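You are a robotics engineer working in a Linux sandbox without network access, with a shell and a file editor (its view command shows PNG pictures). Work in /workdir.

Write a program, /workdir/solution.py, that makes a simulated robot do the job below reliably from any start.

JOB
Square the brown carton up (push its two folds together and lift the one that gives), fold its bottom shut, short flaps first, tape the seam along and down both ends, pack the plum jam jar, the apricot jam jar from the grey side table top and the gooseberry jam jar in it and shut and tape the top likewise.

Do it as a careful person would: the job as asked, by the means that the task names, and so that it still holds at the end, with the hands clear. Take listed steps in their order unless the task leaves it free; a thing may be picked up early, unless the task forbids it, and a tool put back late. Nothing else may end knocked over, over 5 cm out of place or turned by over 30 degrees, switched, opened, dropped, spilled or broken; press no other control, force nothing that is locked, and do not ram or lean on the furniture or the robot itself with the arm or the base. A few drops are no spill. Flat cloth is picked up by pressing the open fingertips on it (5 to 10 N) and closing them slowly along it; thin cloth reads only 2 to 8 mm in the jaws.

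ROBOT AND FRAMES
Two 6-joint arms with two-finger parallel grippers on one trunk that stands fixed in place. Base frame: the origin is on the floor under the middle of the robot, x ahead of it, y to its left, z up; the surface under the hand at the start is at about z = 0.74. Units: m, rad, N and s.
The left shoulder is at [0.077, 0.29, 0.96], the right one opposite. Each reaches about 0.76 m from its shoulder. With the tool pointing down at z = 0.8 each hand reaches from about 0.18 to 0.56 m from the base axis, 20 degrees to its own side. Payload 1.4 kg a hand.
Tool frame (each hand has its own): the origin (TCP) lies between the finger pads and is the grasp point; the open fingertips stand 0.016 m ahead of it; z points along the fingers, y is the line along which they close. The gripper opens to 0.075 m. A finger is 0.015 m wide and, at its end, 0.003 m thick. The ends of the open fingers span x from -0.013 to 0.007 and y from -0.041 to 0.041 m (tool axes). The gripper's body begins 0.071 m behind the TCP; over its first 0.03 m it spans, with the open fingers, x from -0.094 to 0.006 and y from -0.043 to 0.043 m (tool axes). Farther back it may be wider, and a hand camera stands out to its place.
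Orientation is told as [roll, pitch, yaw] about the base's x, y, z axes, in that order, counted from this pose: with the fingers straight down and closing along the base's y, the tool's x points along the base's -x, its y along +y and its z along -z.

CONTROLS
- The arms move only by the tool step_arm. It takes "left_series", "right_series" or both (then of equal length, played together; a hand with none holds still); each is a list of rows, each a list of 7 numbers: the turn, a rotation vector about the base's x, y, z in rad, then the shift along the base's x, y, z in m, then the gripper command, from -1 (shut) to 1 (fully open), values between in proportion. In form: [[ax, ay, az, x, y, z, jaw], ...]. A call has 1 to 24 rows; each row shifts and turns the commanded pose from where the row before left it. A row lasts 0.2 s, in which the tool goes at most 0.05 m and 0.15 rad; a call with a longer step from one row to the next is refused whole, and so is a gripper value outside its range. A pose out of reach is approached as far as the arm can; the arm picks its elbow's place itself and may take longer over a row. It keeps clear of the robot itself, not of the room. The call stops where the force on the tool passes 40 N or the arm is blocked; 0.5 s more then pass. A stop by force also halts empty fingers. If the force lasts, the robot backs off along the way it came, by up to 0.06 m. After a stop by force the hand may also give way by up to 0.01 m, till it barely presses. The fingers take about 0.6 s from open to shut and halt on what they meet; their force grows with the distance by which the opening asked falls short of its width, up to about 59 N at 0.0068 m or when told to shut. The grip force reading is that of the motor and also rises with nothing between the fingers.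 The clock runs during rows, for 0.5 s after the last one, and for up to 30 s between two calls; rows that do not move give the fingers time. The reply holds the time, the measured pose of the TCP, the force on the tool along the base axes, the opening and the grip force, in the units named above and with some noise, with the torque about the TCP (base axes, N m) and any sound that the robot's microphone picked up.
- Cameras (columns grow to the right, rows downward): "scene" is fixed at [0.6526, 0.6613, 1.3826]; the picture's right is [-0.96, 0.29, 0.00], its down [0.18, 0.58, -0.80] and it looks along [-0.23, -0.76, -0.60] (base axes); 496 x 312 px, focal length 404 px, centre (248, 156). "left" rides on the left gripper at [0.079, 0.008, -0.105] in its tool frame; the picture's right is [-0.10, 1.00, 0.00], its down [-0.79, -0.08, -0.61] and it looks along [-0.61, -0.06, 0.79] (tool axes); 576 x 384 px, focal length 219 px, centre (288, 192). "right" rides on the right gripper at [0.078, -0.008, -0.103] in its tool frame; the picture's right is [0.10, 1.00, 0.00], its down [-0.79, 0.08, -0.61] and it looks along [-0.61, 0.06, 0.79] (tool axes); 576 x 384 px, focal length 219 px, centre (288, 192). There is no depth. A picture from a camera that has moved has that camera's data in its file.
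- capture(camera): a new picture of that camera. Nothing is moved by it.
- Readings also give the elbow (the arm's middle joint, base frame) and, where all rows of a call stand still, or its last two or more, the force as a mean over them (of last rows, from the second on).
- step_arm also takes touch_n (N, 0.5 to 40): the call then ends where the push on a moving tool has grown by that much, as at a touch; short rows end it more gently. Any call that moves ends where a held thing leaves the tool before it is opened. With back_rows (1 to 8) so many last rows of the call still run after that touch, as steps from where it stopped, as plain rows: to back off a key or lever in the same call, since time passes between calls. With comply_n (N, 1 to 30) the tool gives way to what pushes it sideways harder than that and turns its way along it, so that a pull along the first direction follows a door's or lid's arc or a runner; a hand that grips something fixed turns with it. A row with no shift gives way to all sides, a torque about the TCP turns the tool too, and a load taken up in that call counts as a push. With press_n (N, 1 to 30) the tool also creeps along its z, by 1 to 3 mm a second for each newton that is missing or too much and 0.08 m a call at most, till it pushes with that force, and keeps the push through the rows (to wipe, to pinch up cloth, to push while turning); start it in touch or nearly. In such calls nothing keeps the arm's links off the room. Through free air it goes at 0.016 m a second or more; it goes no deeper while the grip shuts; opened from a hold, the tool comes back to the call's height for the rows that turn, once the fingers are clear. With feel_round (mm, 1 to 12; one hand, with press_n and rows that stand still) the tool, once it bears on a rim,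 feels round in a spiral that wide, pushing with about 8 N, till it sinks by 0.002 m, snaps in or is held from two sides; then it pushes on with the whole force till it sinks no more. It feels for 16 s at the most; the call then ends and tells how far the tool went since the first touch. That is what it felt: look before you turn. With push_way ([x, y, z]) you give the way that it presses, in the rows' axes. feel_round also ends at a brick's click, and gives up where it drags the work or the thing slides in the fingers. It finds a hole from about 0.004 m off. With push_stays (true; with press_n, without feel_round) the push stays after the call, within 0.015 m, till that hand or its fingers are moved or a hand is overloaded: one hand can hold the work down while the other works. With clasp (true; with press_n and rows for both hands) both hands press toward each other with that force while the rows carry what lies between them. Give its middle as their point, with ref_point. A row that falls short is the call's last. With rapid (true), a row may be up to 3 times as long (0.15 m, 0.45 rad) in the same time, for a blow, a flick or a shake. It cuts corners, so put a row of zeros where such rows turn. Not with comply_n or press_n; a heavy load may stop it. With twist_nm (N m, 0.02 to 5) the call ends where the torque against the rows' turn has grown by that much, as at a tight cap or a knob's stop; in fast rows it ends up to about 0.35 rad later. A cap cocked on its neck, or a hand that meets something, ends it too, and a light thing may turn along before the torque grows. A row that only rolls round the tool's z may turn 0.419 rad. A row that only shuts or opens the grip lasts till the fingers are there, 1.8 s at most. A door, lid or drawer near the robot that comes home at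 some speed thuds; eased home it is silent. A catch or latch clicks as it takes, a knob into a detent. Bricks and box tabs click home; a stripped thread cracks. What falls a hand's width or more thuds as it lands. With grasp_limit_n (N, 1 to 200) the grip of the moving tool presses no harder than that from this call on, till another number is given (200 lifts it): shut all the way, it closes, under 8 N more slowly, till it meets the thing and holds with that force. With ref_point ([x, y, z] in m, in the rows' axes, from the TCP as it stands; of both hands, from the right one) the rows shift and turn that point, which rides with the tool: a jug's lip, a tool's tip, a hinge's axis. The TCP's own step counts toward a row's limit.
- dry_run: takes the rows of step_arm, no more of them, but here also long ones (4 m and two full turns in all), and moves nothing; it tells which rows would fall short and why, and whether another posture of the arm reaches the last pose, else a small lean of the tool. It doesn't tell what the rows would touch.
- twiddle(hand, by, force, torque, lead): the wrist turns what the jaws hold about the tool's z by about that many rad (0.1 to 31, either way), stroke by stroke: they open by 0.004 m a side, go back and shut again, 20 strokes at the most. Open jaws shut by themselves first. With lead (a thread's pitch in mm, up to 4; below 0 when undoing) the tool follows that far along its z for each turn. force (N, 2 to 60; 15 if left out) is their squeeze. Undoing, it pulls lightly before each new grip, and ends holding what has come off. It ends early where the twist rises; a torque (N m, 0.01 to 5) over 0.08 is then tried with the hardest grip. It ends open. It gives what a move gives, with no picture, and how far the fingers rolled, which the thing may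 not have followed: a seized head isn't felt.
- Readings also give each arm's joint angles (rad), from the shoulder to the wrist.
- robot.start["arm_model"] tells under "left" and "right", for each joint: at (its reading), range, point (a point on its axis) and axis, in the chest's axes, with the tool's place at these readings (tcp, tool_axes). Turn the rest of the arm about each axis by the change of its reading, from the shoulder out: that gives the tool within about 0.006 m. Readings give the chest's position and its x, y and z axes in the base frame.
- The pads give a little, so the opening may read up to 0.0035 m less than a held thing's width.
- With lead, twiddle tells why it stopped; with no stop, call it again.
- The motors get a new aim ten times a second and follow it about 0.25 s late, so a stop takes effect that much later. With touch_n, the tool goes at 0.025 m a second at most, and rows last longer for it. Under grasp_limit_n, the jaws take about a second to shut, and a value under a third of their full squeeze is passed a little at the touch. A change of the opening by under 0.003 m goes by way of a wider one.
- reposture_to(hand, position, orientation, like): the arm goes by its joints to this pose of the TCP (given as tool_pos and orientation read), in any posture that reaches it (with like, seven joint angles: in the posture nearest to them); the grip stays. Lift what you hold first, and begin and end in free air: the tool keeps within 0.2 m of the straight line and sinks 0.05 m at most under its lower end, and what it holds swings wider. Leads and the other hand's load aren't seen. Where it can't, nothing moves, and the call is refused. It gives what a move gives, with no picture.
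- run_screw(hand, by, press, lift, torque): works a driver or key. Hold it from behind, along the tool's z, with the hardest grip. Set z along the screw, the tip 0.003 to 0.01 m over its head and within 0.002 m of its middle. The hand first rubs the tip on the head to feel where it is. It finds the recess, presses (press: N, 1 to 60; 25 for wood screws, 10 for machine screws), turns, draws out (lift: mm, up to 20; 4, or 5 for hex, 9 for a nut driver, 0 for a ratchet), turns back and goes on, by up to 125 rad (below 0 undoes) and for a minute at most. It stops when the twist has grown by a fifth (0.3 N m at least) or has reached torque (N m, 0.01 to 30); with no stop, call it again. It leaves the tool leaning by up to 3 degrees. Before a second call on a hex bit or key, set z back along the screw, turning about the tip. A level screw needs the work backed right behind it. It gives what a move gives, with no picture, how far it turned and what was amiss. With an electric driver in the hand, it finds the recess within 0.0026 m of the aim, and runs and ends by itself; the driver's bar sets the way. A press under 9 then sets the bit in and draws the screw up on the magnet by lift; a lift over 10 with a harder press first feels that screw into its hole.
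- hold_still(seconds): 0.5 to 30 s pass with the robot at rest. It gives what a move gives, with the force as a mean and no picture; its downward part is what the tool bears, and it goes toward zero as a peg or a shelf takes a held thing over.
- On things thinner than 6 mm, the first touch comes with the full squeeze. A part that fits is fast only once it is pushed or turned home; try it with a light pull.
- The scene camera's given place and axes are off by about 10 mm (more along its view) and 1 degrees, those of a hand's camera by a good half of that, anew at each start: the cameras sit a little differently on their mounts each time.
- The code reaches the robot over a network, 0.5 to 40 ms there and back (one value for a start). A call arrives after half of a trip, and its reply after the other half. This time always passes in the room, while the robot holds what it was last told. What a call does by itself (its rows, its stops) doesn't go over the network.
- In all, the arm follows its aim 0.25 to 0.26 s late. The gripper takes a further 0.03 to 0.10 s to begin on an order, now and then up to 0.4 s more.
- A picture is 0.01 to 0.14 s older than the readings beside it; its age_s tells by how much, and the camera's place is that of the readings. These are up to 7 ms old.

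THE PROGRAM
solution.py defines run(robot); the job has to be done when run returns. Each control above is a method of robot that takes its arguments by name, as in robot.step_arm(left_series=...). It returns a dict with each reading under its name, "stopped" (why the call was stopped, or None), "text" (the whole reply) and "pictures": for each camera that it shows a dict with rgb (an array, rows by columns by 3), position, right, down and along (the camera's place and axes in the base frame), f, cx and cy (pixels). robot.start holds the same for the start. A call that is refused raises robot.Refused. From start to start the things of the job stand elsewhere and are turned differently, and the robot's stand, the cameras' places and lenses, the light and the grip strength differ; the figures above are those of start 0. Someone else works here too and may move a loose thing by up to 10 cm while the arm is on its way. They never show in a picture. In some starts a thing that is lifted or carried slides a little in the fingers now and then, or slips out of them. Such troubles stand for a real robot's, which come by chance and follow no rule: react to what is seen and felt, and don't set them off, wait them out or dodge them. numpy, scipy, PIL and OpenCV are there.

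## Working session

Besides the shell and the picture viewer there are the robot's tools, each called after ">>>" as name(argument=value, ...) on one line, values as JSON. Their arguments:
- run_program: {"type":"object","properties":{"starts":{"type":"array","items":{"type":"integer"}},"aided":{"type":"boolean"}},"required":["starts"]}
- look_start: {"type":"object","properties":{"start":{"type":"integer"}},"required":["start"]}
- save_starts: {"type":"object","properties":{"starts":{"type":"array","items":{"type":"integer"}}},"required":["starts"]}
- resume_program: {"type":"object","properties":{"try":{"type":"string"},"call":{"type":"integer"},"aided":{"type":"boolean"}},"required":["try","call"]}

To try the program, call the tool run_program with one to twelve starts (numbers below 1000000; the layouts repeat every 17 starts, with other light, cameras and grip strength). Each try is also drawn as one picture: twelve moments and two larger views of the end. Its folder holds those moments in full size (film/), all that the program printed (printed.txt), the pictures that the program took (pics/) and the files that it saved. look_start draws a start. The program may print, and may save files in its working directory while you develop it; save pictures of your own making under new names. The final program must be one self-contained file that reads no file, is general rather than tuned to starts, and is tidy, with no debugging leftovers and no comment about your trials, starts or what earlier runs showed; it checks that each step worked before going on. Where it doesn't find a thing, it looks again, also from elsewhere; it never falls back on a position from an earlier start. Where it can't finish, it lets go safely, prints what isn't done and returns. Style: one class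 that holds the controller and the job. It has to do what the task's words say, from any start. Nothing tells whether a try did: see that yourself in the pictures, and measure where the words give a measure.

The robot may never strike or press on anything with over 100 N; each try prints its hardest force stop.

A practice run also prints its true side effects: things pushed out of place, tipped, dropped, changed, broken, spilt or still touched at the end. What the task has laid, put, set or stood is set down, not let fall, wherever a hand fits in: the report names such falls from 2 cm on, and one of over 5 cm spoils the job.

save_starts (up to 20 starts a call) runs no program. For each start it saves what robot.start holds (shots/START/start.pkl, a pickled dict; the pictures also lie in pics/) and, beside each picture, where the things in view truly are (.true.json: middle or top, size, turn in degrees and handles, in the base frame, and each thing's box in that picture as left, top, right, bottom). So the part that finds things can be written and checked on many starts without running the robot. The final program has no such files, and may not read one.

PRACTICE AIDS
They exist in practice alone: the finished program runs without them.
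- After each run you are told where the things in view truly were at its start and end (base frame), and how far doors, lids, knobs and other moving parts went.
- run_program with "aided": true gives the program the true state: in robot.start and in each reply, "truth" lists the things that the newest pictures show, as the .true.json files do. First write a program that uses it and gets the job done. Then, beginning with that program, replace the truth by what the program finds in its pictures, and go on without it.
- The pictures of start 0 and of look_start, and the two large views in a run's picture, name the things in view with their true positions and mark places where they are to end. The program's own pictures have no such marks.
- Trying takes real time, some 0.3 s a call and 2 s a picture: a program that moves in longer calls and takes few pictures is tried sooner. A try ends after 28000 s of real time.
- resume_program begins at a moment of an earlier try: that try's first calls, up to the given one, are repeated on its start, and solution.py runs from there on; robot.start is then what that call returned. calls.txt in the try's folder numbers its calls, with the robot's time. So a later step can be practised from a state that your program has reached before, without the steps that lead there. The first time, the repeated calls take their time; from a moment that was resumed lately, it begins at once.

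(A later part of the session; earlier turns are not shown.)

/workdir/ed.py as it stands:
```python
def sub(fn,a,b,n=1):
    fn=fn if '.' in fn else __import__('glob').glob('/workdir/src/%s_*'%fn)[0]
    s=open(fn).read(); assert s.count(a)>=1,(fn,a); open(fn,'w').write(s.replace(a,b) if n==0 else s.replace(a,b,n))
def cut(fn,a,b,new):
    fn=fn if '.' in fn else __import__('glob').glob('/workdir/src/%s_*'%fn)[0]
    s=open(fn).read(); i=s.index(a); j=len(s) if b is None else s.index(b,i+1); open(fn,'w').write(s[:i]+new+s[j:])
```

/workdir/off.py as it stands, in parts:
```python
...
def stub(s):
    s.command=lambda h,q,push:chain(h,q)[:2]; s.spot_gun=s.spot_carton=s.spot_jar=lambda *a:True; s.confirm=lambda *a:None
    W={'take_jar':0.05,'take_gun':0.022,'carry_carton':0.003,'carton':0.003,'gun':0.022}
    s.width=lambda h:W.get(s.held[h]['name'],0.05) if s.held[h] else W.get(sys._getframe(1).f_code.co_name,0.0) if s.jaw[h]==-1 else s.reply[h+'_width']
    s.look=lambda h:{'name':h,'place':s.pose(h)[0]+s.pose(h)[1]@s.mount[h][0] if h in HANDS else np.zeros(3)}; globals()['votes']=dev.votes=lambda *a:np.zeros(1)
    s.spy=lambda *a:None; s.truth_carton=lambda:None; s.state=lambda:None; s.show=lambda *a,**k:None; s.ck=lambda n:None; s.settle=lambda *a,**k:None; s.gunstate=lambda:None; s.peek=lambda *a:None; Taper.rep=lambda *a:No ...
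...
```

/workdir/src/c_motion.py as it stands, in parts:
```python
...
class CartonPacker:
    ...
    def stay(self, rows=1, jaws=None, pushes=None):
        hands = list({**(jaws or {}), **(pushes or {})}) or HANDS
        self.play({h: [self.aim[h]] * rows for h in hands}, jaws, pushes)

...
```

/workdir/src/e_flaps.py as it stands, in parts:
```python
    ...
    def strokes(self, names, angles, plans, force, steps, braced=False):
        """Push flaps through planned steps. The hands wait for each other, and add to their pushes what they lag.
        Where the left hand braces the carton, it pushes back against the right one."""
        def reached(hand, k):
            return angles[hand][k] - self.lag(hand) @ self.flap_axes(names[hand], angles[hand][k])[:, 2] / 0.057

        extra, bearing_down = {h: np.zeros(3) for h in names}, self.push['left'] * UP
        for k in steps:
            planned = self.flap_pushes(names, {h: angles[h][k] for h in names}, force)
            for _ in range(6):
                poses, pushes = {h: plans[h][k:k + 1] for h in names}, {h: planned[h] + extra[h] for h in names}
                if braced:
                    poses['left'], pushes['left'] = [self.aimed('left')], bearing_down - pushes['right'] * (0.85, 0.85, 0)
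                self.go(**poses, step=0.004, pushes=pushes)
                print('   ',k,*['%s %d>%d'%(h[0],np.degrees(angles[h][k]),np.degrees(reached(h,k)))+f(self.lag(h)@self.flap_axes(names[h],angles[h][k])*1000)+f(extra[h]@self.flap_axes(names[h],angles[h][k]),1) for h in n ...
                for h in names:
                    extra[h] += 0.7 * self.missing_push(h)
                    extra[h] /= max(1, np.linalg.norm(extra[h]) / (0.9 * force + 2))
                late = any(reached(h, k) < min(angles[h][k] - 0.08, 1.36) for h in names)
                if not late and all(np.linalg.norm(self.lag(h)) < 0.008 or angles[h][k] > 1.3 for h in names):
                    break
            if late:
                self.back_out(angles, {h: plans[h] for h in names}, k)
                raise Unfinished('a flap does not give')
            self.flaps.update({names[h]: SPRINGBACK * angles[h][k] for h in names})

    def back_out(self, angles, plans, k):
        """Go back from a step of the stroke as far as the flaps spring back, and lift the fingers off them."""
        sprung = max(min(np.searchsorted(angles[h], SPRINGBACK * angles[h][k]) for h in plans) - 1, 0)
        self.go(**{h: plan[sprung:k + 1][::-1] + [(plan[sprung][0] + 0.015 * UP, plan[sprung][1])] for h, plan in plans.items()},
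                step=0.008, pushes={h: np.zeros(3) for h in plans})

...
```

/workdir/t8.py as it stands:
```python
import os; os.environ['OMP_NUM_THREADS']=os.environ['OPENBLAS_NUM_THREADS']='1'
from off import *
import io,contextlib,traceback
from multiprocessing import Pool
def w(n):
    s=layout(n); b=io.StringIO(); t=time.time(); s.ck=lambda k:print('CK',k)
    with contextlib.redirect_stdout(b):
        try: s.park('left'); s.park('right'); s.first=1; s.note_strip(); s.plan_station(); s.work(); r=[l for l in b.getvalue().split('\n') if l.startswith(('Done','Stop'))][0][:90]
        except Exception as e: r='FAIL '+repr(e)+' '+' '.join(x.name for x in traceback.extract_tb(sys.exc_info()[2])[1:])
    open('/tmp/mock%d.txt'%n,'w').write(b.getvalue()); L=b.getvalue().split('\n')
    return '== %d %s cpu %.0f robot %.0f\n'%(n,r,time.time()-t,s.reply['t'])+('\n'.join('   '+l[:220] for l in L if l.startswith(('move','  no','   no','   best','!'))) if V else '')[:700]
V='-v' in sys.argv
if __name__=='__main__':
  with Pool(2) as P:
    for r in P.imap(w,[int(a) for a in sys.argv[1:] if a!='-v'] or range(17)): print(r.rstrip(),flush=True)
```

```bash
cd /workdir && python - <<'E'
from ed import *
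sub('e',"            if late:\n                self.back_out(","            if late:\n                self.stay(2, pushes={h: np.zeros(3) for h in HANDS})\n                self.back_out(")
sub('off.py',"globals()['votes']=dev.votes=lambda *a:np.zeros(1)","globals()['votes']=dev.votes=lambda *a:np.zeros(1); dev.contrast=lambda v,l,a:np.ones(len(l))")
E
timeout 560 python t8.py -v; grep -h "^press" /tmp/mock*.txt | sort | uniq -c; for n in $(seq 0 16); do grep -A3 "CK overfolded" /tmp/mock$n.txt | tail -n 3 | awk '{printf "%s ", $NF}'; echo; done | sort | uniq -c
```

```text
== 0 Done: the carton holds 3 jars and is taped at both ends. cpu 36 robot 948
   move gooseberry right (0.9, 0.04, 0) (0.657,-0.061,0.740) (0.671,-0.002,0.740) L (-0.30,-0.15,0.00)
   move apricot left (0.7, 0.04, 0) (0.568,0.063,0.740) (0.583,0.086,0.740) L (-0.30,-0.28,0.00)
   move plum left (0.9, 0.04, 0) (0.693,0.174,0.740) (0.353,-0.285,0.740) L (0.12,-0.18,0.00)
   move apricot left (0.9, 0.04, 0) (0.583,0.086,0.740) (0.353,-0.285,0.740) L (0.12,-0.18,0.00)
   move gooseberry right (0.9, 0.04, 0) (0.671,-0.002,0.740) (0.424,-0.321,0.740) L (0.10,-0.10,0.00)
== 1 Done: the carton holds 3 jars and is taped at both ends. cpu 34 robot 961
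   move gooseberry right (0.9, 0.04, 0) (0.632,-0.249,0.740) (0.646,0.031,0.740) L (-0.36,-0.24,0.00)
   move plum right (0.9, 0.04, 0) (0.668,-0.147,0.740) (0.575,0.101,0.740) L (-0.36,-0.34,0.00)
   move apricot right (0.9, 0.04, 0) (0.592,-0.074,0.740) (0.699,-0.058,0.740) L (-0.33,-0.14,0.00)
   move plum left (0.9, 0.04, 0) (0.575,0.101,0.740) (0.345,-0.305,0.740) L (0.09,-0.22,0.00)
   move apricot right (0.9, 0.04, 0) (0.699,-0.058,0.740) (0.434,-0.358,0.740) L (0.07,-0.12,0.00)
   move gooseberry right (0.9, 0.04, 0) (0.646,0.031,0.740) (0.434,-0.358,0.740) L (0.07,-0.12,0.00)
== 2 Done: the carton holds 3 jars and is taped at both ends. cpu 29 robot 913
   move plum left (0.0, 0.045, 0) (0.383,0.275,0.740) (0.435,0.339,0.740) L (-0.26,-0.13,0.00)
   move plum left (0.4, 0.043, 0) (0.435,0.339,0.740) (0.315,0.087,0.740) L (-0.02,-0.27,0.00)
   move apricot left (0.4, 0.043, 0) (0.593,0.385,0.740) (0.315,0.087,0.740) L (-0.02,-0.27,0.00)
   move gooseberry left (0.4, 0.043, 0) (0.340,0.402,0.740) (0.315,0.087,0.740) L (-0.02,-0.27,0.00)
== 3 Done: the carton holds 3 jars and is taped at both ends. cpu 30 robot 949
   move apricot right (0.9, 0.04, 0) (0.735,-0.262,0.740) (0.638,-0.029,0.740) L (-0.41,-0.26,0.00)
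   move plum right (1.05, 0.045, 0.002) (0.672,-0.165,0.740) (0.762,-0.188,0.740) L (-0.38,-0.06,0.00)
   move plum right (1.05, 0.045, 0.002) (0.762,-0.188,0.740) (0.461,-0.418,0.740) L (-0.01,-0.11,0.00)
   move apricot right (0.9, 0.04, 0) (0.638,-0.029,0.740) (0.461,-0.418,0.740) L (-0.01,-0.11,0.00)
   move gooseberry right (1.05, 0.045, 0.002) (0.721,-0.091,0.740) (0.461,-0.418,0.740) L (-0.01,-0.11,0.00)
== 4 Done: the carton holds 3 jars and is taped at both ends. cpu 41 robot 968
   move apricot left (0.7, 0.04, 0) (0.555,-0.027,0.740) (0.602,0.142,0.740) L (-0.39,-0.22,0.00)
   move gooseberry right (0.9, 0.04, 0) (0.508,0.049,0.740) (0.513,0.195,0.740) L (-0.37,-0.32,0.00)
   move plum left (0.9, 0.04, 0) (0.696,0.104,0.740) (0.354,-0.282,0.740) L (0.08,-0.09,0.00)
   move apricot left (0.9, 0.04, 0) (0.602,0.142,0.740) (0.354,-0.282,0.740) L (0.08,-0.09,0.00)
   move gooseberry left (0.7, 0.04, 0) (0.513,0.195,0.740) (0.336,-0.229,0.740) L (0.05,-0.14,0.00)
== 5 Done: the carton holds 3 jars and is taped at both ends. cpu 32 robot 945
   move plum right (0.9, 0.04, 0) (0.542,-0.253,0.740) (0.615,0.037,0.740) L (-0.50,-0.24,0.00)
   move gooseberry right (0.9, 0.04, 0) (0.606,-0.074,0.740) (0.686,-0.034,0.740) L (-0.50,-0.14,0.00)
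   move apricot right (0.0, 0.045, 0) (0.470,-0.180,0.740) (0.049,-0.529,0.740) L (0.30,-0.25,0.00)
   move plum right (0.9, 0.04, 0) (0.615,0.037,0.740) (0.403,-0.352,0.740) L (-0.08,-0.12,0.00)
   move gooseberry right (0.9, 0.04, 0) (0.686,-0.034,0.740) (0.403,-0.352,0.740) L (-0.08,-0.12,0.00)
== 6 Done: the carton holds 3 jars and is taped at both ends. cpu 49 robot 1016
   move apricot left (0.9, 0.04, 0) (0.605,-0.090,0.740) (0.678,0.063,0.740) L (-0.51,-0.06,0.00)
   move gooseberry left (0.7, 0.04, 0) (0.486,-0.129,0.740) (0.608,0.134,0.740) L (-0.52,-0.16,0.00)
   move plum left (0.4, 0.043, 0) (0.366,-0.002,0.740) (0.590,0.222,0.740) L (-0.57,-0.24,0.00)
   move plum left (0.7, 0.04, 0) (0.590,0.222,0.740) (0.342,-0.238,0.740) L (-0.06,-0.10,0.00)
   move apricot left (0.9, 0.04, 0) (0.678,0.063,0.740) (0.342,-0.238,0.740) L (-0.06,-0.10,0.00)
   move gooseberry left (0.7, 0.04, 0) (0.608,0.134,0.740) (0.342,-0.238,0.740) L (-0.06,-0.10,0.00)
== 7 Done: the carton holds 3 jars and is taped at both ends. cpu 45 robot 973
   move gooseberry right (0.9, 0.04, 0) (0.664,-0.063,0.740) (0.657,0.026,0.740) L (-0.41,-0.13,0.00)
   move plum left (0.7, 0.04, 0) (0.462,-0.049,0.740) (0.657,0.132,0.740) L (-0.49,-0.21,0.00)
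   move apricot left (0.4, 0.043, 0) (0.545,0.088,0.740) (0.551,0.132,0.740) L (-0.41,-0.28,0.00)
   move plum left (0.7, 0.04, 0) (0.657,0.132,0.740) (0.339,-0.257,0.740) L (0.01,-0.16,0.00)
   move apricot left (0.7, 0.04, 0) (0.551,0.132,0.740) (0.339,-0.257,0.740) L (0.01,-0.16,0.00)
   move gooseberry left (0.9, 0.04, 0) (0.657,0.026,0.740) (0.339,-0.257,0.740) L (0.01,-0.16,0.00)
== 8 Done: the carton holds 3 jars and is taped at both ends. cpu 36 robot 974
   move apricot right (0.9, 0.04, 0) (0.622,-0.168,0.740) (0.625,0.044,0.740) L (-0.40,-0.27,0.00)
   move plum right (0.9, 0.04, 0) (0.544,-0.103,0.740) (0.678,-0.044,0.740) L (-0.38,-0.17,0.00)
   move gooseberry left (0.9, 0.04, 0) (0.511,0.038,0.740) (0.678,0.133,0.740) L (-0.50,-0.29,0.00)
   move plum right (0.9, 0.04, 0) (0.678,-0.044,0.740) (0.431,-0.362,0.740) L (0.02,-0.12,0.00)
   move apricot right (0.9, 0.04, 0) (0.625,0.044,0.740) (0.431,-0.362,0.740) L (0.02,-0.12,0.00)
   move gooseberry left (0.9, 0.04, 0) (0.678,0.133,0.740) (0.342,-0.309,0.740) L (0.05,-0.22,0.00)
== 9 Done: the carton holds 3 jars and is taped at both ends. cpu 34 robot 898
   move plum left (0.9, 0.04, 0) (0.600,-0.095,0.740) (0.655,-0.012,0.740) L (-0.33,-0.21,0.00)
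   move plum right (0.9, 0.04, 0) (0.655,-0.012,0.740) (0.408,-0.366,0.740) L (0.09,-0.13,0.00)
   move apricot right (1.15, 0.055, 0.005) (0.771,-0.179,0.740) (0.425,-0.383,0.740) L (0.09,-0.11,0.00)
   move gooseberry right (1.05, 0.045, 0.002) (0.723,-0.094,0.740) (0.425,-0.383,0.740) L (0.09,-0.11,0.00)
== 10 Done: the carton holds 3 jars and is taped at both ends. cpu 31 robot 969
   move gooseberry right (1.05, 0.045, 0.002) (0.745,-0.190,0.740) (0.742,-0.138,0.740) L (-0.41,-0.11,0.00)
   move plum right (0.9, 0.04, 0) (0.648,-0.273,0.740) (0.654,0.021,0.740) L (-0.46,-0.28,0.00)
   move apricot right (0.9, 0.04, 0) (0.618,-0.100,0.740) (0.671,-0.067,0.740) L (-0.41,-0.21,0.00)
   move plum right (0.9, 0.04, 0) (0.654,0.021,0.740) (0.459,-0.420,0.740) L (-0.01,-0.11,0.00)
   move apricot right (0.9, 0.04, 0) (0.671,-0.067,0.740) (0.459,-0.420,0.740) L (-0.01,-0.11,0.00)
   move gooseberry right (1.05, 0.045, 0.002) (0.742,-0.138,0.740) (0.459,-0.420,0.740) L (-0.01,-0.11,0.00)
== 11 Done: the carton holds 3 jars and is taped at both ends. cpu 31 robot 949
   move plum left (0.7, 0.04, 0) (0.580,0.004,0.740) (0.593,0.189,0.740) L (-0.31,-0.28,0.00)
   move gooseberry right (0.7, 0.04, 0) (0.541,0.090,0.740) (0.398,-0.359,0.740) L (0.23,-0.06,0.00)
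   move plum left (0.9, 0.04, 0) (0.593,0.189,0.740) (0.345,-0.271,0.740) L (0.20,-0.16,0.00)
   move apricot left (0.9, 0.04, 0) (0.694,0.144,0.740) (0.345,-0.271,0.740) L (0.20,-0.16,0.00)
== 12 Done: the carton holds 3 jars and is taped at both ends. cpu 40 robot 1015
   move apricot left (0.9, 0.04, 0) (0.606,-0.069,0.740) (0.674,0.053,0.740) L (-0.43,-0.12,0.00)
   move gooseberry left (0.7, 0.04, 0) (0.460,-0.079,0.740) (0.621,0.142,0.740) L (-0.46,-0.22,0.00)
   move plum right (0.9, 0.04, 0) (0.463,0.022,0.740) (0.515,0.142,0.740) L (-0.39,-0.30,0.00)
   move plum left (0.9, 0.04, 0) (0.515,0.142,0.740) (0.356,-0.300,0.740) L (0.04,-0.10,0.00)
   move apricot left (0.9, 0.04, 0) (0.674,0.053,0.740) (0.356,-0.300,0.740) L (0.04,-0.10,0.00)
   move gooseberry left (0.7, 0.04, 0) (0.621,0.142,0.740) (0.339,-0.247,0.740) L (0.02,-0.15,0.00)
== 13 Done: the carton holds 3 jars and is taped at both ends. cpu 41 robot 957
   move apricot right (0.9, 0.04, 0) (0.651,-0.068,0.740) (0.678,-0.044,0.740) L (-0.43,-0.22,0.00)
   move plum right (0.9, 0.04, 0) (0.520,-0.158,0.740) (0.607,0.027,0.740) L (-0.43,-0.32,0.00)
   move plum right (0.9, 0.04, 0) (0.607,0.027,0.740) (0.395,-0.362,0.740) L (0.00,-0.19,0.00)
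   move apricot right (0.9, 0.04, 0) (0.678,-0.044,0.740) (0.465,-0.398,0.740) L (-0.03,-0.12,0.00)
   move gooseberry right (1.15, 0.055, 0.005) (0.761,-0.177,0.740) (0.465,-0.398,0.740) L (-0.03,-0.12,0.00)
== 14 Done: the carton holds 3 jars and is taped at both ends. cpu 31 robot 931
   move apricot right (0.9, 0.04, 0) (0.463,-0.077,0.740) (0.571,0.081,0.740) L (-0.39,-0.33,0.00)
   move plum left (0.9, 0.04, 0) (0.648,0.025,0.740) (0.341,-0.291,0.740) L (0.03,-0.23,0.00)
   move apricot right (0.9, 0.04, 0) (0.571,0.081,0.740) (0.412,-0.361,0.740) L (0.03,-0.13,0.00)
   move gooseberry right (1.05, 0.045, 0.002) (0.737,-0.074,0.740) (0.430,-0.379,0.740) L (0.03,-0.11,0.00)
== 15 Done: the carton holds 3 jars and is taped at both ends. cpu 38 robot 976
   move gooseberry right (0.9, 0.04, 0) (0.627,-0.140,0.740) (0.641,0.046,0.740) L (-0.42,-0.16,0.00)
   move plum left (0.9, 0.04, 0) (0.575,-0.079,0.740) (0.588,0.134,0.740) L (-0.44,-0.26,0.00)
   move apricot right (0.4, 0.043, 0) (0.416,0.033,0.741) (0.270,-0.431,0.740) L (0.18,-0.08,0.00)
   move plum left (0.7, 0.04, 0) (0.588,0.134,0.740) (0.341,-0.255,0.740) L (0.01,-0.16,0.00)
   move gooseberry left (0.9, 0.04, 0) (0.641,0.046,0.740) (0.341,-0.290,0.740) L (0.03,-0.13,0.00)
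== 16 Done: the carton holds 3 jars and is taped at both ends. cpu 39 robot 934
   move plum right (0.9, 0.04, 0) (0.561,-0.167,0.740) (0.677,-0.055,0.740) L (-0.42,-0.12,0.00)
   move gooseberry right (0.9, 0.04, 0) (0.557,-0.038,0.740) (0.606,0.015,0.740) L (-0.43,-0.22,0.00)
   move plum right (0.9, 0.04, 0) (0.677,-0.055,0.740) (0.394,-0.373,0.740) L (0.01,-0.12,0.00)
   move apricot right (1.15, 0.055, 0.005) (0.782,-0.210,0.740) (0.394,-0.373,0.740) L (0.01,-0.12,0.00)
   move gooseberry right (0.7, 0.04, 0) (0.606,0.015,0.740) (0.359,-0.338,0.740) L (0.00,-0.17,0.00)
     14 press 0.4 1
      3 press 0.5 1
     17 (0.0,-0.8,-1.0) (0.5,-0.4,1.0) 1 
```

```bash
cd /workdir && cp bak/solution_dev.py solution.py && cat solution.py && cp -r src bak/src_0700 && python build.py /tmp/final.py && wc /tmp/final.py
```

```text
import os; os.environ['OMP_NUM_THREADS']=os.environ['OPENBLAS_NUM_THREADS']='1'
import sys; sys.path.insert(0,'/workdir')
from dev import *
cv2.setNumThreads(1)
def run(robot):
    QUIET[0]=True
    s=Dev(robot)
    try:
        s.work()
    except Exception as e:
        say('CRASH',repr(e),' '.join('%s:%d'%(x.name,x.lineno) for x in traceback.extract_tb(sys.exc_info()[2])[1:]),'call',s.robot.n)
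    for c in ('scene',): s.look(c)
    say(' '.join(getattr(s,'cks',[])),'cpu %.0f'%time.process_time())
2121 lines; longest 159
  2120  15018 119290 /tmp/final.py
```

>>> run_program(starts=[21,22,23,24,25,26,27,28,30,32,34,35], aided=true)

```text
start 21: the program ran to its end; ended at 1371 s after 761 calls; force stops 0; side effects: none; picture: runs/081_start21/film.png
truly, at the start (base frame, m): brown carton middle [0.37, -0.051, 0.742], turned -132.0 degrees; plum jam jar middle [0.696, 0.104, 0.771], turned -53.0 degrees; brown carton inside top [0.339, -0.023, 0.813], turned -132.0 degrees; apricot jam jar middle [0.555, -0.027, 0.771], turned -89.0 degrees; gooseberry jam jar middle [0.508, 0.049, 0.771], turned -93.0 degrees; brown carton left bottom flap middle [0.331, 0.025, 0.748], turned to 0.0 degrees (shut 90.0, open 0.0); brown carton back bottom flap middle [0.214, -0.098, 0.751], turned to 0.0 degrees (shut 90.0, open 0.0); brown carton back wall middle [0.276, -0.155, 0.751], turned to 178.0 degrees (shut 90.0, open 0.0); brown carton front bottom flap middle [0.308, 0.005, 0.742], turned to 0.0 degrees (shut 90.0, open 0.0); brown carton left wall middle [0.39, -0.029, 0.748], turned to 2.0 degrees (shut 90.0, open 0.0); brown carton back top flap middle [0.338, -0.211, 0.751], turned to 0.0 degrees (shut 90.0, open 0.0); brown carton front top flap middle [0.432, -0.107, 0.742], turned to 0.0 degrees (shut 90.0, open 0.0); brown carton left top flap middle [0.449, -0.082, 0.748], turned to 0.0 degrees (shut 90.0, open 0.0); carton leaflet middle [0.54, -0.363, 0.873], turned -136.0 degrees; red tape gun middle [0.198, -0.443, 0.769], turned -40.0 degrees
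truly, at the end (base frame, m): brown carton middle [0.372, -0.118, 0.79], turned 134.0 degrees; red tape gun middle [0.207, -0.514, 0.769], turned 1.0 degrees; carton leaflet middle [0.541, -0.37, 0.873], turned -135.0 degrees; brown carton front top flap middle [0.397, -0.093, 0.838], turned to 90.3 degrees (shut 90.0, open 0.0); brown carton left top flap middle [0.466, -0.115, 0.833], turned to 92.3 degrees (shut 90.0, open 0.0); light switch rocker middle [0.59, -0.518, 1.193], turned to 7.0 degrees (shut -7.0, open 7.0); brown carton left wall middle [0.492, -0.139, 0.79], turned to 87.2 degrees (shut 90.0, open 0.0); brown carton back top flap middle [0.445, -0.039, 0.838], turned to 90.3 degrees (shut 90.0, open 0.0); brown carton right top flap middle [0.376, -0.017, 0.834], turned to 89.9 degrees (shut 90.0, open 0.0)
truly, parts that move: brown carton left bottom flap turns from 90 (shut) to 0 (open) degrees: 0 at the start, 0 to 152.8 on the way, 90 at the end; brown carton back bottom flap turns from 90 (shut) to 0 (open) degrees: 0 at the start, -5.5 to 90.4 on the way, 90 at the end; brown carton back wall turns from 90 (shut) to 0 (open) degrees: 178 at the start, 45.6 to 178 on the way, 92.8 at the end; brown carton front bottom flap turns from 90 (shut) to 0 (open) degrees: 0 at the start, -0.7 to 90.5 on the way, 90 at the end; brown carton left wall turns from 90 (shut) to 0 (open) degrees: 2 at the start, 2 to 134.4 on the way, 87.2 at the end; brown carton back top flap turns from 90 (shut) to 0 (open) degrees: 0 at the start, -1.7 to 90.3 on the way, 90.3 at the end; brown carton front top flap turns from 90 (shut) to 0 (open) degrees: 0 at the start, -3 to 90.4 on the way, 90.3 at the end; brown carton left top flap turns from 90 (shut) to 0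 (open) degrees: 0 at the start, 0 to 152.4 on the way, 92.3 at the end
Done: the carton holds 3 jars and is taped at both ends.
found:70 gun:89 placed:153 opened:206 squared:206 standing:226 short:257 overfolded:304 long:348 half:370 edge:377 down:384 laid:396 taped:403 flipped:441 plum:483 apricot:528 gooseberry:565 packed:572 short:599 overfolded:624 long:700 half:723 edge:730 down:737 laid:750 taped:757 cpu 90

start 22: the program ran to its end; ended at 1943 s after 1112 calls; force stops 0; side effects: none; picture: runs/081_start22/film.png
truly, at the start (base frame, m): brown carton middle [0.315, -0.321, 0.742], turned -133.0 degrees; plum jam jar middle [0.542, -0.253, 0.771], turned -81.0 degrees; brown carton inside top [0.284, -0.292, 0.813], turned -133.0 degrees; apricot jam jar middle [0.47, -0.18, 0.771], turned -118.0 degrees; gooseberry jam jar middle [0.606, -0.074, 0.771], turned -56.0 degrees; brown carton left wall middle [0.335, -0.299, 0.748], turned to 2.0 degrees (shut 90.0, open 0.0); brown carton left bottom flap middle [0.277, -0.245, 0.748], turned to 0.0 degrees (shut 90.0, open 0.0); brown carton front bottom flap middle [0.254, -0.264, 0.742], turned to 0.0 degrees (shut 90.0, open 0.0); brown carton left top flap middle [0.393, -0.354, 0.748], turned to 0.0 degrees (shut 90.0, open 0.0); brown carton back wall middle [0.219, -0.423, 0.751], turned to 178.0 degrees (shut 90.0, open 0.0); brown carton front top flap middle [0.376, -0.379, 0.742], turned to 0.0 degrees (shut 90.0, open 0.0); brown carton back bottom flap middle [0.158, -0.366, 0.751], turned to 0.0 degrees (shut 90.0, open 0.0); brown carton back top flap middle [0.28, -0.481, 0.751], turned to 0.0 degrees (shut 90.0, open 0.0); carton leaflet middle [0.508, -0.559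, 0.873], turned -134.0 degrees; red tape gun middle [0.11, -0.567, 0.769], turned -39.0 degrees
truly, at the end (base frame, m): brown carton middle [0.382, -0.18, 0.79], turned 130.0 degrees; red tape gun middle [0.104, -0.626, 0.769], turned -5.0 degrees; carton leaflet middle [0.508, -0.559, 0.873], turned -134.0 degrees; brown carton front top flap middle [0.409, -0.157, 0.838], turned to 90.3 degrees (shut 90.0, open 0.0); brown carton left top flap middle [0.476, -0.183, 0.833], turned to 91.8 degrees (shut 90.0, open 0.0); brown carton left wall middle [0.5, -0.21, 0.79], turned to 87.2 degrees (shut 90.0, open 0.0); brown carton right top flap middle [0.393, -0.08, 0.834], turned to 89.9 degrees (shut 90.0, open 0.0); brown carton back top flap middle [0.46, -0.106, 0.838], turned to 90.2 degrees (shut 90.0, open 0.0); brown carton right wall middle [0.369, -0.054, 0.79], turned to 87.2 degrees (shut 90.0, open 0.0)
truly, parts that move: brown carton left wall turns from 90 (shut) to 0 (open) degrees: 2 at the start, 2 to 134.7 on the way, 87.2 at the end; brown carton left bottom flap turns from 90 (shut) to 0 (open) degrees: 0 at the start, 0 to 163.9 on the way, 89.7 at the end; brown carton front bottom flap turns from 90 (shut) to 0 (open) degrees: 0 at the start, -0.2 to 90.4 on the way, 90 at the end; brown carton left top flap turns from 90 (shut) to 0 (open) degrees: 0 at the start, 0 to 155.1 on the way, 91.8 at the end; brown carton back wall turns from 90 (shut) to 0 (open) degrees: 178 at the start, 45.3 to 178 on the way, 92.8 at the end; brown carton front top flap turns from 90 (shut) to 0 (open) degrees: 0 at the start, -1.9 to 90.4 on the way, 90.3 at the end; brown carton back bottom flap turns from 90 (shut) to 0 (open) degrees: 0 at the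 start, -4.9 to 90.4 on the way, 90 at the end; brown carton back top flap turns from 90 (shut) to 0 (open) degrees: 0 at the start, -1.7 to 90.3 on the way, 90.2 at the end
Done: the carton holds 3 jars and is taped at both ends.
found:70 gun:89 
!98 the plum slipped out of the fingers @take_jar<move_jar
 placed:206 opened:260 squared:260 standing:279 short:309 overfolded:352 long:396 half:419 edge:426 down:432 
!438 the tape was cut on the way @tape_seam<shut_and_tape
 overfolded:458 long:503 half:525 edge:532 down:538 
!544 the tape was cut on the way @tape_seam<shut_and_tape
 overfolded:564 long:613 half:633 edge:640 down:646 laid:659 taped:666 flipped:709 plum:748 apricot:789 gooseberry:824 packed:831 short:861 overfolded:888 long:961 
!981 the tape did not catch on the end wall @tape_seam<shut_and_tape
 overfolded:1002 long:1053 half:1076 edge:1083 down:1089 laid:1101 taped:1108 cpu 110

start 23: the program ran to its end; ended at 1552 s after 855 calls; force stops 0; side effects: none; picture: runs/081_start23/film.png
truly, at the start (base frame, m): plum jam jar middle [0.366, -0.002, 0.771], turned -140.0 degrees; brown carton inside top [0.226, -0.139, 0.813], turned -133.0 degrees; apricot jam jar middle [0.605, -0.09, 0.771], turned -138.0 degrees; gooseberry jam jar middle [0.486, -0.129, 0.771], turned 179.0 degrees; carton leaflet middle [0.445, -0.421, 0.873], turned -133.0 degrees; brown carton front top flap middle [0.319, -0.225, 0.742], turned to 0.0 degrees (shut 90.0, open 0.0); brown carton back top flap middle [0.223, -0.327, 0.751], turned to 0.0 degrees (shut 90.0, open 0.0); brown carton left bottom flap middle [0.219, -0.091, 0.748], turned to 0.0 degrees (shut 90.0, open 0.0); brown carton left top flap middle [0.336, -0.2, 0.748],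 turned to 0.0 degrees (shut 90.0, open 0.0); brown carton front bottom flap middle [0.196, -0.111, 0.742], turned to 0.0 degrees (shut 90.0, open 0.0); brown carton back wall middle [0.162, -0.27, 0.751], turned to 178.0 degrees (shut 90.0, open 0.0); brown carton left wall middle [0.278, -0.146, 0.748], turned to 2.0 degrees (shut 90.0, open 0.0); brown carton back bottom flap middle [0.101, -0.213, 0.751], turned to 0.0 degrees (shut 90.0, open 0.0); red tape gun middle [0.116, -0.524, 0.769], turned -40.0 degrees
truly, at the end (base frame, m): brown carton middle [0.43, 0.011, 0.79], turned -46.0 degrees; carton leaflet middle [0.448, -0.431, 0.873], turned -132.0 degrees; red tape gun middle [0.104, -0.528, 0.769], turned -13.0 degrees; brown carton back wall middle [0.33, -0.092, 0.79], turned to 92.6 degrees (shut 90.0, open 0.0); brown carton back top flap middle [0.356, -0.068, 0.838], turned to 90.2 degrees (shut 90.0, open 0.0); brown carton right top flap middle [0.425, -0.089, 0.833], turned to 92.1 degrees (shut 90.0, open 0.0); brown carton right wall middle [0.45, -0.114, 0.79], turned to 87.4 degrees (shut 90.0, open 0.0); brown carton left wall middle [0.31, 0.033, 0.79], turned to 87.4 degrees (shut 90.0, open 0.0); brown carton left top flap middle [0.335, 0.009, 0.834], turned to 89.9 degrees (shut 90.0, open 0.0)
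truly, parts that move: brown carton front top flap turns from 90 (shut) to 0 (open) degrees: 0 at the start, -2 to 90.3 on the way, 90.2 at the end; brown carton back top flap turns from 90 (shut) to 0 (open) degrees: 0 at the start, -0.5 to 90.4 on the way, 90.2 at the end; brown carton left bottom flap turns from 90 (shut) to 0 (open) degrees: 0 at the start, 0 to 154.7 on the way, 89.7 at the end; brown carton left top flap turns from 90 (shut) to 0 (open) degrees: 0 at the start, 0 to 97.4 on the way, 89.9 at the end; brown carton front bottom flap turns from 90 (shut) to 0 (open) degrees: 0 at the start, -2 to 90 on the way, 90 at the end; brown carton back wall turns from 90 (shut) to 0 (open) degrees: 178 at the start, 45.8 to 178 on the way, 92.6 at the end; brown carton left wall turns from 90 (shut) to 0 (open) degrees: 2 at the start, 2 to 134.2 on the way, 87.4 at the end; brown carton back bottom flap turns from 90 (shut) to 0 (open) degrees: 0 at the start, -9.5 to 90.4 on the way, 90 at the end
Done: the carton holds 3 jars and is taped at both ends.
found:70 gun:102 placed:250 opened:301 squared:301 standing:321 short:350 overfolded:392 long:430 half:453 edge:460 down:466 laid:479 taped:486 flipped:526 plum:565 apricot:614 gooseberry:653 packed:660 short:691 overfolded:717 long:797 half:818 edge:825 down:832 laid:844 taped:851 cpu 97

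start 24: the program ran to its end; ended at 1393 s after 762 calls; force stops 0; side effects: none; picture: runs/081_start24/film.png
truly, at the start (base frame, m): plum jam jar middle [0.462, -0.049, 0.771], turned 95.0 degrees; brown carton inside top [0.327, -0.129, 0.813], turned -135.0 degrees; apricot jam jar middle [0.545, 0.088, 0.771], turned -56.0 degrees; gooseberry jam jar middle [0.664, -0.063, 0.771], turned 29.0 degrees; brown carton left wall middle [0.378, -0.138, 0.748], turned to 2.0 degrees (shut 90.0, open 0.0); brown carton left top flap middle [0.435, -0.194, 0.748], turned to 0.0 degrees (shut 90.0, open 0.0); brown carton front top flap middle [0.416, -0.218, 0.742], turned to 0.0 degrees (shut 90.0, open 0.0); brown carton back wall middle [0.258, -0.258, 0.751], turned to 178.0 degrees (shut 90.0, open 0.0); brown carton left bottom flap middle [0.322, -0.081, 0.748], turned to 0.0 degrees (shut 90.0, open 0.0); brown carton front bottom flap middle [0.298, -0.1, 0.742], turned to 0.0 degrees (shut 90.0, open 0.0); brown carton back top flap middle [0.317, -0.317, 0.751], turned to 0.0 degrees (shut 90.0, open 0.0); brown carton back bottom flap middle [0.199, -0.199, 0.751], turned to 0.0 degrees (shut 90.0, open 0.0); carton leaflet middle [0.526, -0.427, 0.873], turned -135.0 degrees; red tape gun middle [0.166, -0.475, 0.769], turned -39.0 degrees
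truly, at the end (base frame, m): brown carton middle [0.374, -0.154, 0.79], turned 132.0 degrees; red tape gun middle [0.16, -0.518, 0.769], turned -6.0 degrees; carton leaflet middle [0.527, -0.427, 0.873], turned -135.0 degrees; brown carton front top flap middle [0.4, -0.13, 0.838], turned to 90.3 degrees (shut 90.0, open 0.0); brown carton left top flap middle [0.468, -0.153, 0.834], turned to 89.9 degrees (shut 90.0, open 0.0); light switch rocker middle [0.554, -0.554, 1.193], turned to 7.0 degrees (shut -7.0, open 7.0); brown carton left wall middle [0.493, -0.178, 0.79], turned to 87.2 degrees (shut 90.0, open 0.0); brown carton right top flap middle [0.381, -0.053, 0.834], turned to 89.9 degrees (shut 90.0, open 0.0); brown carton back top flap middle [0.449, -0.076, 0.838], turned to 90.3 degrees (shut 90.0, open 0.0)
truly, parts that move: brown carton left wall turns from 90 (shut) to 0 (open) degrees: 2 at the start, 2 to 134.4 on the way, 87.2 at the end; brown carton left top flap turns from 90 (shut) to 0 (open) degrees: 0 at the start, 0 to 149.1 on the way, 89.9 at the end; brown carton front top flap turns from 90 (shut) to 0 (open) degrees: 0 at the start, -1.4 to 90.4 on the way, 90.3 at the end; brown carton back wall turns from 90 (shut) to 0 (open) degrees: 178 at the start, 45.6 to 178 on the way, 92.8 at the end; brown carton left bottom flap turns from 90 (shut) to 0 (open) degrees: 0 at the start, 0 to 156.1 on the way, 89.9 at the end; brown carton front bottom flap turns from 90 (shut) to 0 (open) degrees: 0 at the start, -0.1 to 90.4 on the way, 90 at the end; brown carton back top flap turns from 90 (shut) to 0 (open) degrees: 0 at the start, -2.1 to 90.3 on the way, 90.3 at the end; brown carton back bottom flap turns from 90 (shut) to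 0 (open) degrees: 0 at the start, -5 to 90.4 on the way, 90 at the end
Done: the carton holds 3 jars and is taped at both ends.
found:71 gun:90 placed:169 opened:222 squared:222 standing:242 short:274 overfolded:318 long:358 half:376 edge:383 down:389 laid:401 taped:408 flipped:446 plum:491 apricot:530 gooseberry:568 packed:575 short:605 overfolded:632 long:704 half:726 edge:733 down:740 laid:752 taped:759 cpu 92

start 25: the program ran to its end; ended at 1340 s after 746 calls; force stops 0; side effects: none; picture: runs/081_start25/film.png
truly, at the start (base frame, m): brown carton middle [0.428, -0.23, 0.742], turned -135.0 degrees; plum jam jar middle [0.544, -0.103, 0.771], turned -46.0 degrees; brown carton inside top [0.398, -0.2, 0.813], turned -135.0 degrees; apricot jam jar middle [0.622, -0.168, 0.771], turned 146.0 degrees; gooseberry jam jar middle [0.511, 0.038, 0.771], turned -129.0 degrees; brown carton back bottom flap middle [0.27, -0.269, 0.751], turned to 0.0 degrees (shut 90.0, open 0.0); brown carton back wall middle [0.329, -0.329, 0.751], turned to 178.0 degrees (shut 90.0, open 0.0); brown carton front bottom flap middle [0.369, -0.171, 0.742], turned to 0.0 degrees (shut 90.0, open 0.0); brown carton left bottom flap middle [0.393, -0.152, 0.748], turned to 0.0 degrees (shut 90.0, open 0.0); brown carton left wall middle [0.449, -0.209, 0.748], turned to 2.0 degrees (shut 90.0, open 0.0); brown carton back top flap middle [0.388, -0.388, 0.751], turned to 0.0 degrees (shut 90.0, open 0.0); brown carton front top flap middle [0.487, -0.289, 0.742], turned to 0.0 degrees (shut 90.0, open 0.0); brown carton left top flap middle [0.506, -0.265, 0.748], turned to 0.0 degrees (shut 90.0, open 0.0); dish cloth middle [0.628, 0.459, 0.915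], its own corners [[0.589, 0.464, 0.901], [0.59, 0.39, 0.903], [0.731, 0.415, 0.901], [0.598, 0.585, 0.901]], 39% lying open; red tape gun middle [0.237, -0.546, 0.769], turned -39.0 degrees; carton leaflet middle [0.597, -0.498, 0.873], turned -135.0 degrees
truly, at the end (base frame, m): brown carton middle [0.404, -0.185, 0.79], turned 134.0 degrees; red tape gun middle [0.204, -0.576, 0.769], turned 3.0 degrees; brown carton front top flap middle [0.429, -0.161, 0.838], turned to 90.3 degrees (shut 90.0, open 0.0); carton leaflet middle [0.597, -0.498, 0.873], turned -135.0 degrees; brown carton right top flap middle [0.408, -0.084, 0.834], turned to 90.0 degrees (shut 90.0, open 0.0); brown carton back top flap middle [0.476, -0.105, 0.838], turned to 90.3 degrees (shut 90.0, open 0.0); brown carton right wall middle [0.382, -0.06, 0.79], turned to 87.2 degrees (shut 90.0, open 0.0); brown carton back wall middle [0.502, -0.081, 0.79], turned to 92.8 degrees (shut 90.0, open 0.0); light switch rocker middle [0.625, -0.625, 1.193], turned to 7.0 degrees (shut -7.0, open 7.0)
truly, parts that move: brown carton back bottom flap turns from 90 (shut) to 0 (open) degrees: 0 at the start, -2 to 90.3 on the way, 90 at the end; brown carton back wall turns from 90 (shut) to 0 (open) degrees: 178 at the start, 46.5 to 178 on the way, 92.8 at the end; brown carton front bottom flap turns from 90 (shut) to 0 (open) degrees: 0 at the start, -2.7 to 90.4 on the way, 90 at the end; brown carton left bottom flap turns from 90 (shut) to 0 (open) degrees: 0 at the start, 0 to 152.8 on the way, 89.7 at the end; brown carton left wall turns from 90 (shut) to 0 (open) degrees: 2 at the start, 2 to 133.5 on the way, 87.2 at the end; brown carton back top flap turns from 90 (shut)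 to 0 (open) degrees: 0 at the start, -3.1 to 90.3 on the way, 90.3 at the end; brown carton front top flap turns from 90 (shut) to 0 (open) degrees: 0 at the start, -1.6 to 90.4 on the way, 90.3 at the end; brown carton left top flap turns from 90 (shut) to 0 (open) degrees: 0 at the start, 0 to 150.5 on the way, 90.8 at the end
Done: the carton holds 3 jars and is taped at both ends.
found:71 gun:89 placed:158 opened:212 squared:212 standing:233 short:264 overfolded:309 long:348 half:367 edge:374 down:380 laid:392 taped:399 flipped:438 plum:477 apricot:515 gooseberry:557 packed:564 short:596 overfolded:622 long:686 half:710 edge:717 down:723 laid:735 taped:742 cpu 87

start 26: the program ran to its end; ended at 1348 s after 760 calls; force stops 0; side effects: none; picture: runs/081_start26/film.png
truly, at the start (base frame, m): brown carton middle [0.463, -0.194, 0.742], turned -135.0 degrees; plum jam jar middle [0.6, -0.095, 0.771], turned 144.0 degrees; brown carton inside top [0.433, -0.165, 0.813], turned -135.0 degrees; apricot jam jar middle [0.771, -0.179, 0.771], turned 136.0 degrees; gooseberry jam jar middle [0.723, -0.094, 0.771], turned -141.0 degrees; brown carton back wall middle [0.364, -0.293, 0.751], turned to 178.0 degrees (shut 90.0, open 0.0); brown carton back top flap middle [0.424, -0.353, 0.751], turned to 0.0 degrees (shut 90.0, open 0.0); brown carton back bottom flap middle [0.305, -0.234, 0.751], turned to 0.0 degrees (shut 90.0, open 0.0); brown carton right bottom flap middle [0.286, -0.258, 0.744], turned to -0.0 degrees (shut 90.0, open 0.0); red tape gun middle [0.272, -0.511, 0.769], turned -39.0 degrees; brown carton front top flap middle [0.522, -0.254, 0.742], turned to 0.0 degrees (shut 90.0, open 0.0); brown carton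 left wall middle [0.484, -0.173, 0.748], turned to 2.0 degrees (shut 90.0, open 0.0); brown carton front bottom flap middle [0.404, -0.135, 0.742], turned to 0.0 degrees (shut 90.0, open 0.0); brown carton left top flap middle [0.541, -0.23, 0.748], turned to 0.0 degrees (shut 90.0, open 0.0); brown carton left bottom flap middle [0.428, -0.117, 0.748], turned to 0.0 degrees (shut 90.0, open 0.0); carton leaflet middle [0.632, -0.462, 0.873], turned -135.0 degrees
truly, at the end (base frame, m): brown carton middle [0.5, -0.098, 0.79], turned -48.0 degrees; red tape gun middle [0.218, -0.511, 0.769], turned 3.0 degrees; brown carton back wall middle [0.398, -0.199, 0.79], turned to 92.7 degrees (shut 90.0, open 0.0); brown carton back top flap middle [0.425, -0.175, 0.838], turned to 90.1 degrees (shut 90.0, open 0.0); brown carton left top flap middle [0.406, -0.099, 0.834], turned to 89.8 degrees (shut 90.0, open 0.0); brown carton front top flap middle [0.474, -0.122, 0.838], turned to 90.2 degrees (shut 90.0, open 0.0); carton leaflet middle [0.632, -0.462, 0.873], turned -135.0 degrees; brown carton left wall middle [0.381, -0.073, 0.79], turned to 87.3 degrees (shut 90.0, open 0.0)
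truly, parts that move: brown carton back wall turns from 90 (shut) to 0 (open) degrees: 178 at the start, 45.3 to 178 on the way, 92.7 at the end; brown carton back top flap turns from 90 (shut) to 0 (open) degrees: 0 at the start, -1.3 to 90.4 on the way, 90.1 at the end; brown carton back bottom flap turns from 90 (shut) to 0 (open) degrees: 0 at the start, -5.5 to 90.4 on the way, 90 at the end; brown carton right bottom flap turns from 90 (shut) to 0 (open) degrees: -0 at the start, -0 to 152.9 on the way, 90 at the end; brown carton front top flap turns from 90 (shut) to 0 (open) degrees: 0 at the start, -0.5 to 90.2 on the way, 90.2 at the end; brown carton left wall turns from 90 (shut) to 0 (open) degrees: 2 at the start, 2 to 134.7 on the way, 87.3 at the end; brown carton front bottom flap turns from 90 (shut) to 0 (open) degrees: 0 at the start, -0.1 to 90.4 on the way, 90 at the end; brown carton left top flap turns from 90 (shut) to 0 (open) degrees: 0 at the start, 0 to 104.4 on the way, 89.8 at the end
Done: the carton holds 3 jars and is taped at both ends.
found:71 gun:90 
!94 the apricot jar has been moved @take_jar<move_jar
 placed:136 opened:188 squared:188 standing:209 short:241 overfolded:284 long:321 half:340 edge:347 down:352 laid:364 taped:371 flipped:409 plum:443 apricot:477 
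!481 the gooseberry jar has been moved @take_jar<move_jar<fetch_jar<pack_jar
 
!503 the gooseberry jar has been moved @take_jar<move_jar<fetch_jar<pack_jar
 
!519 the gooseberry jar has been moved @take_jar<move_jar<fetch_jar<pack_jar
 gooseberry:567 packed:574 short:605 overfolded:632 long:702 half:723 edge:730 down:737 laid:749 taped:756 cpu 87

start 27: the program ran to its end; ended at 1366 s after 777 calls; force stops 0; side effects: none; picture: runs/081_start27/film.png
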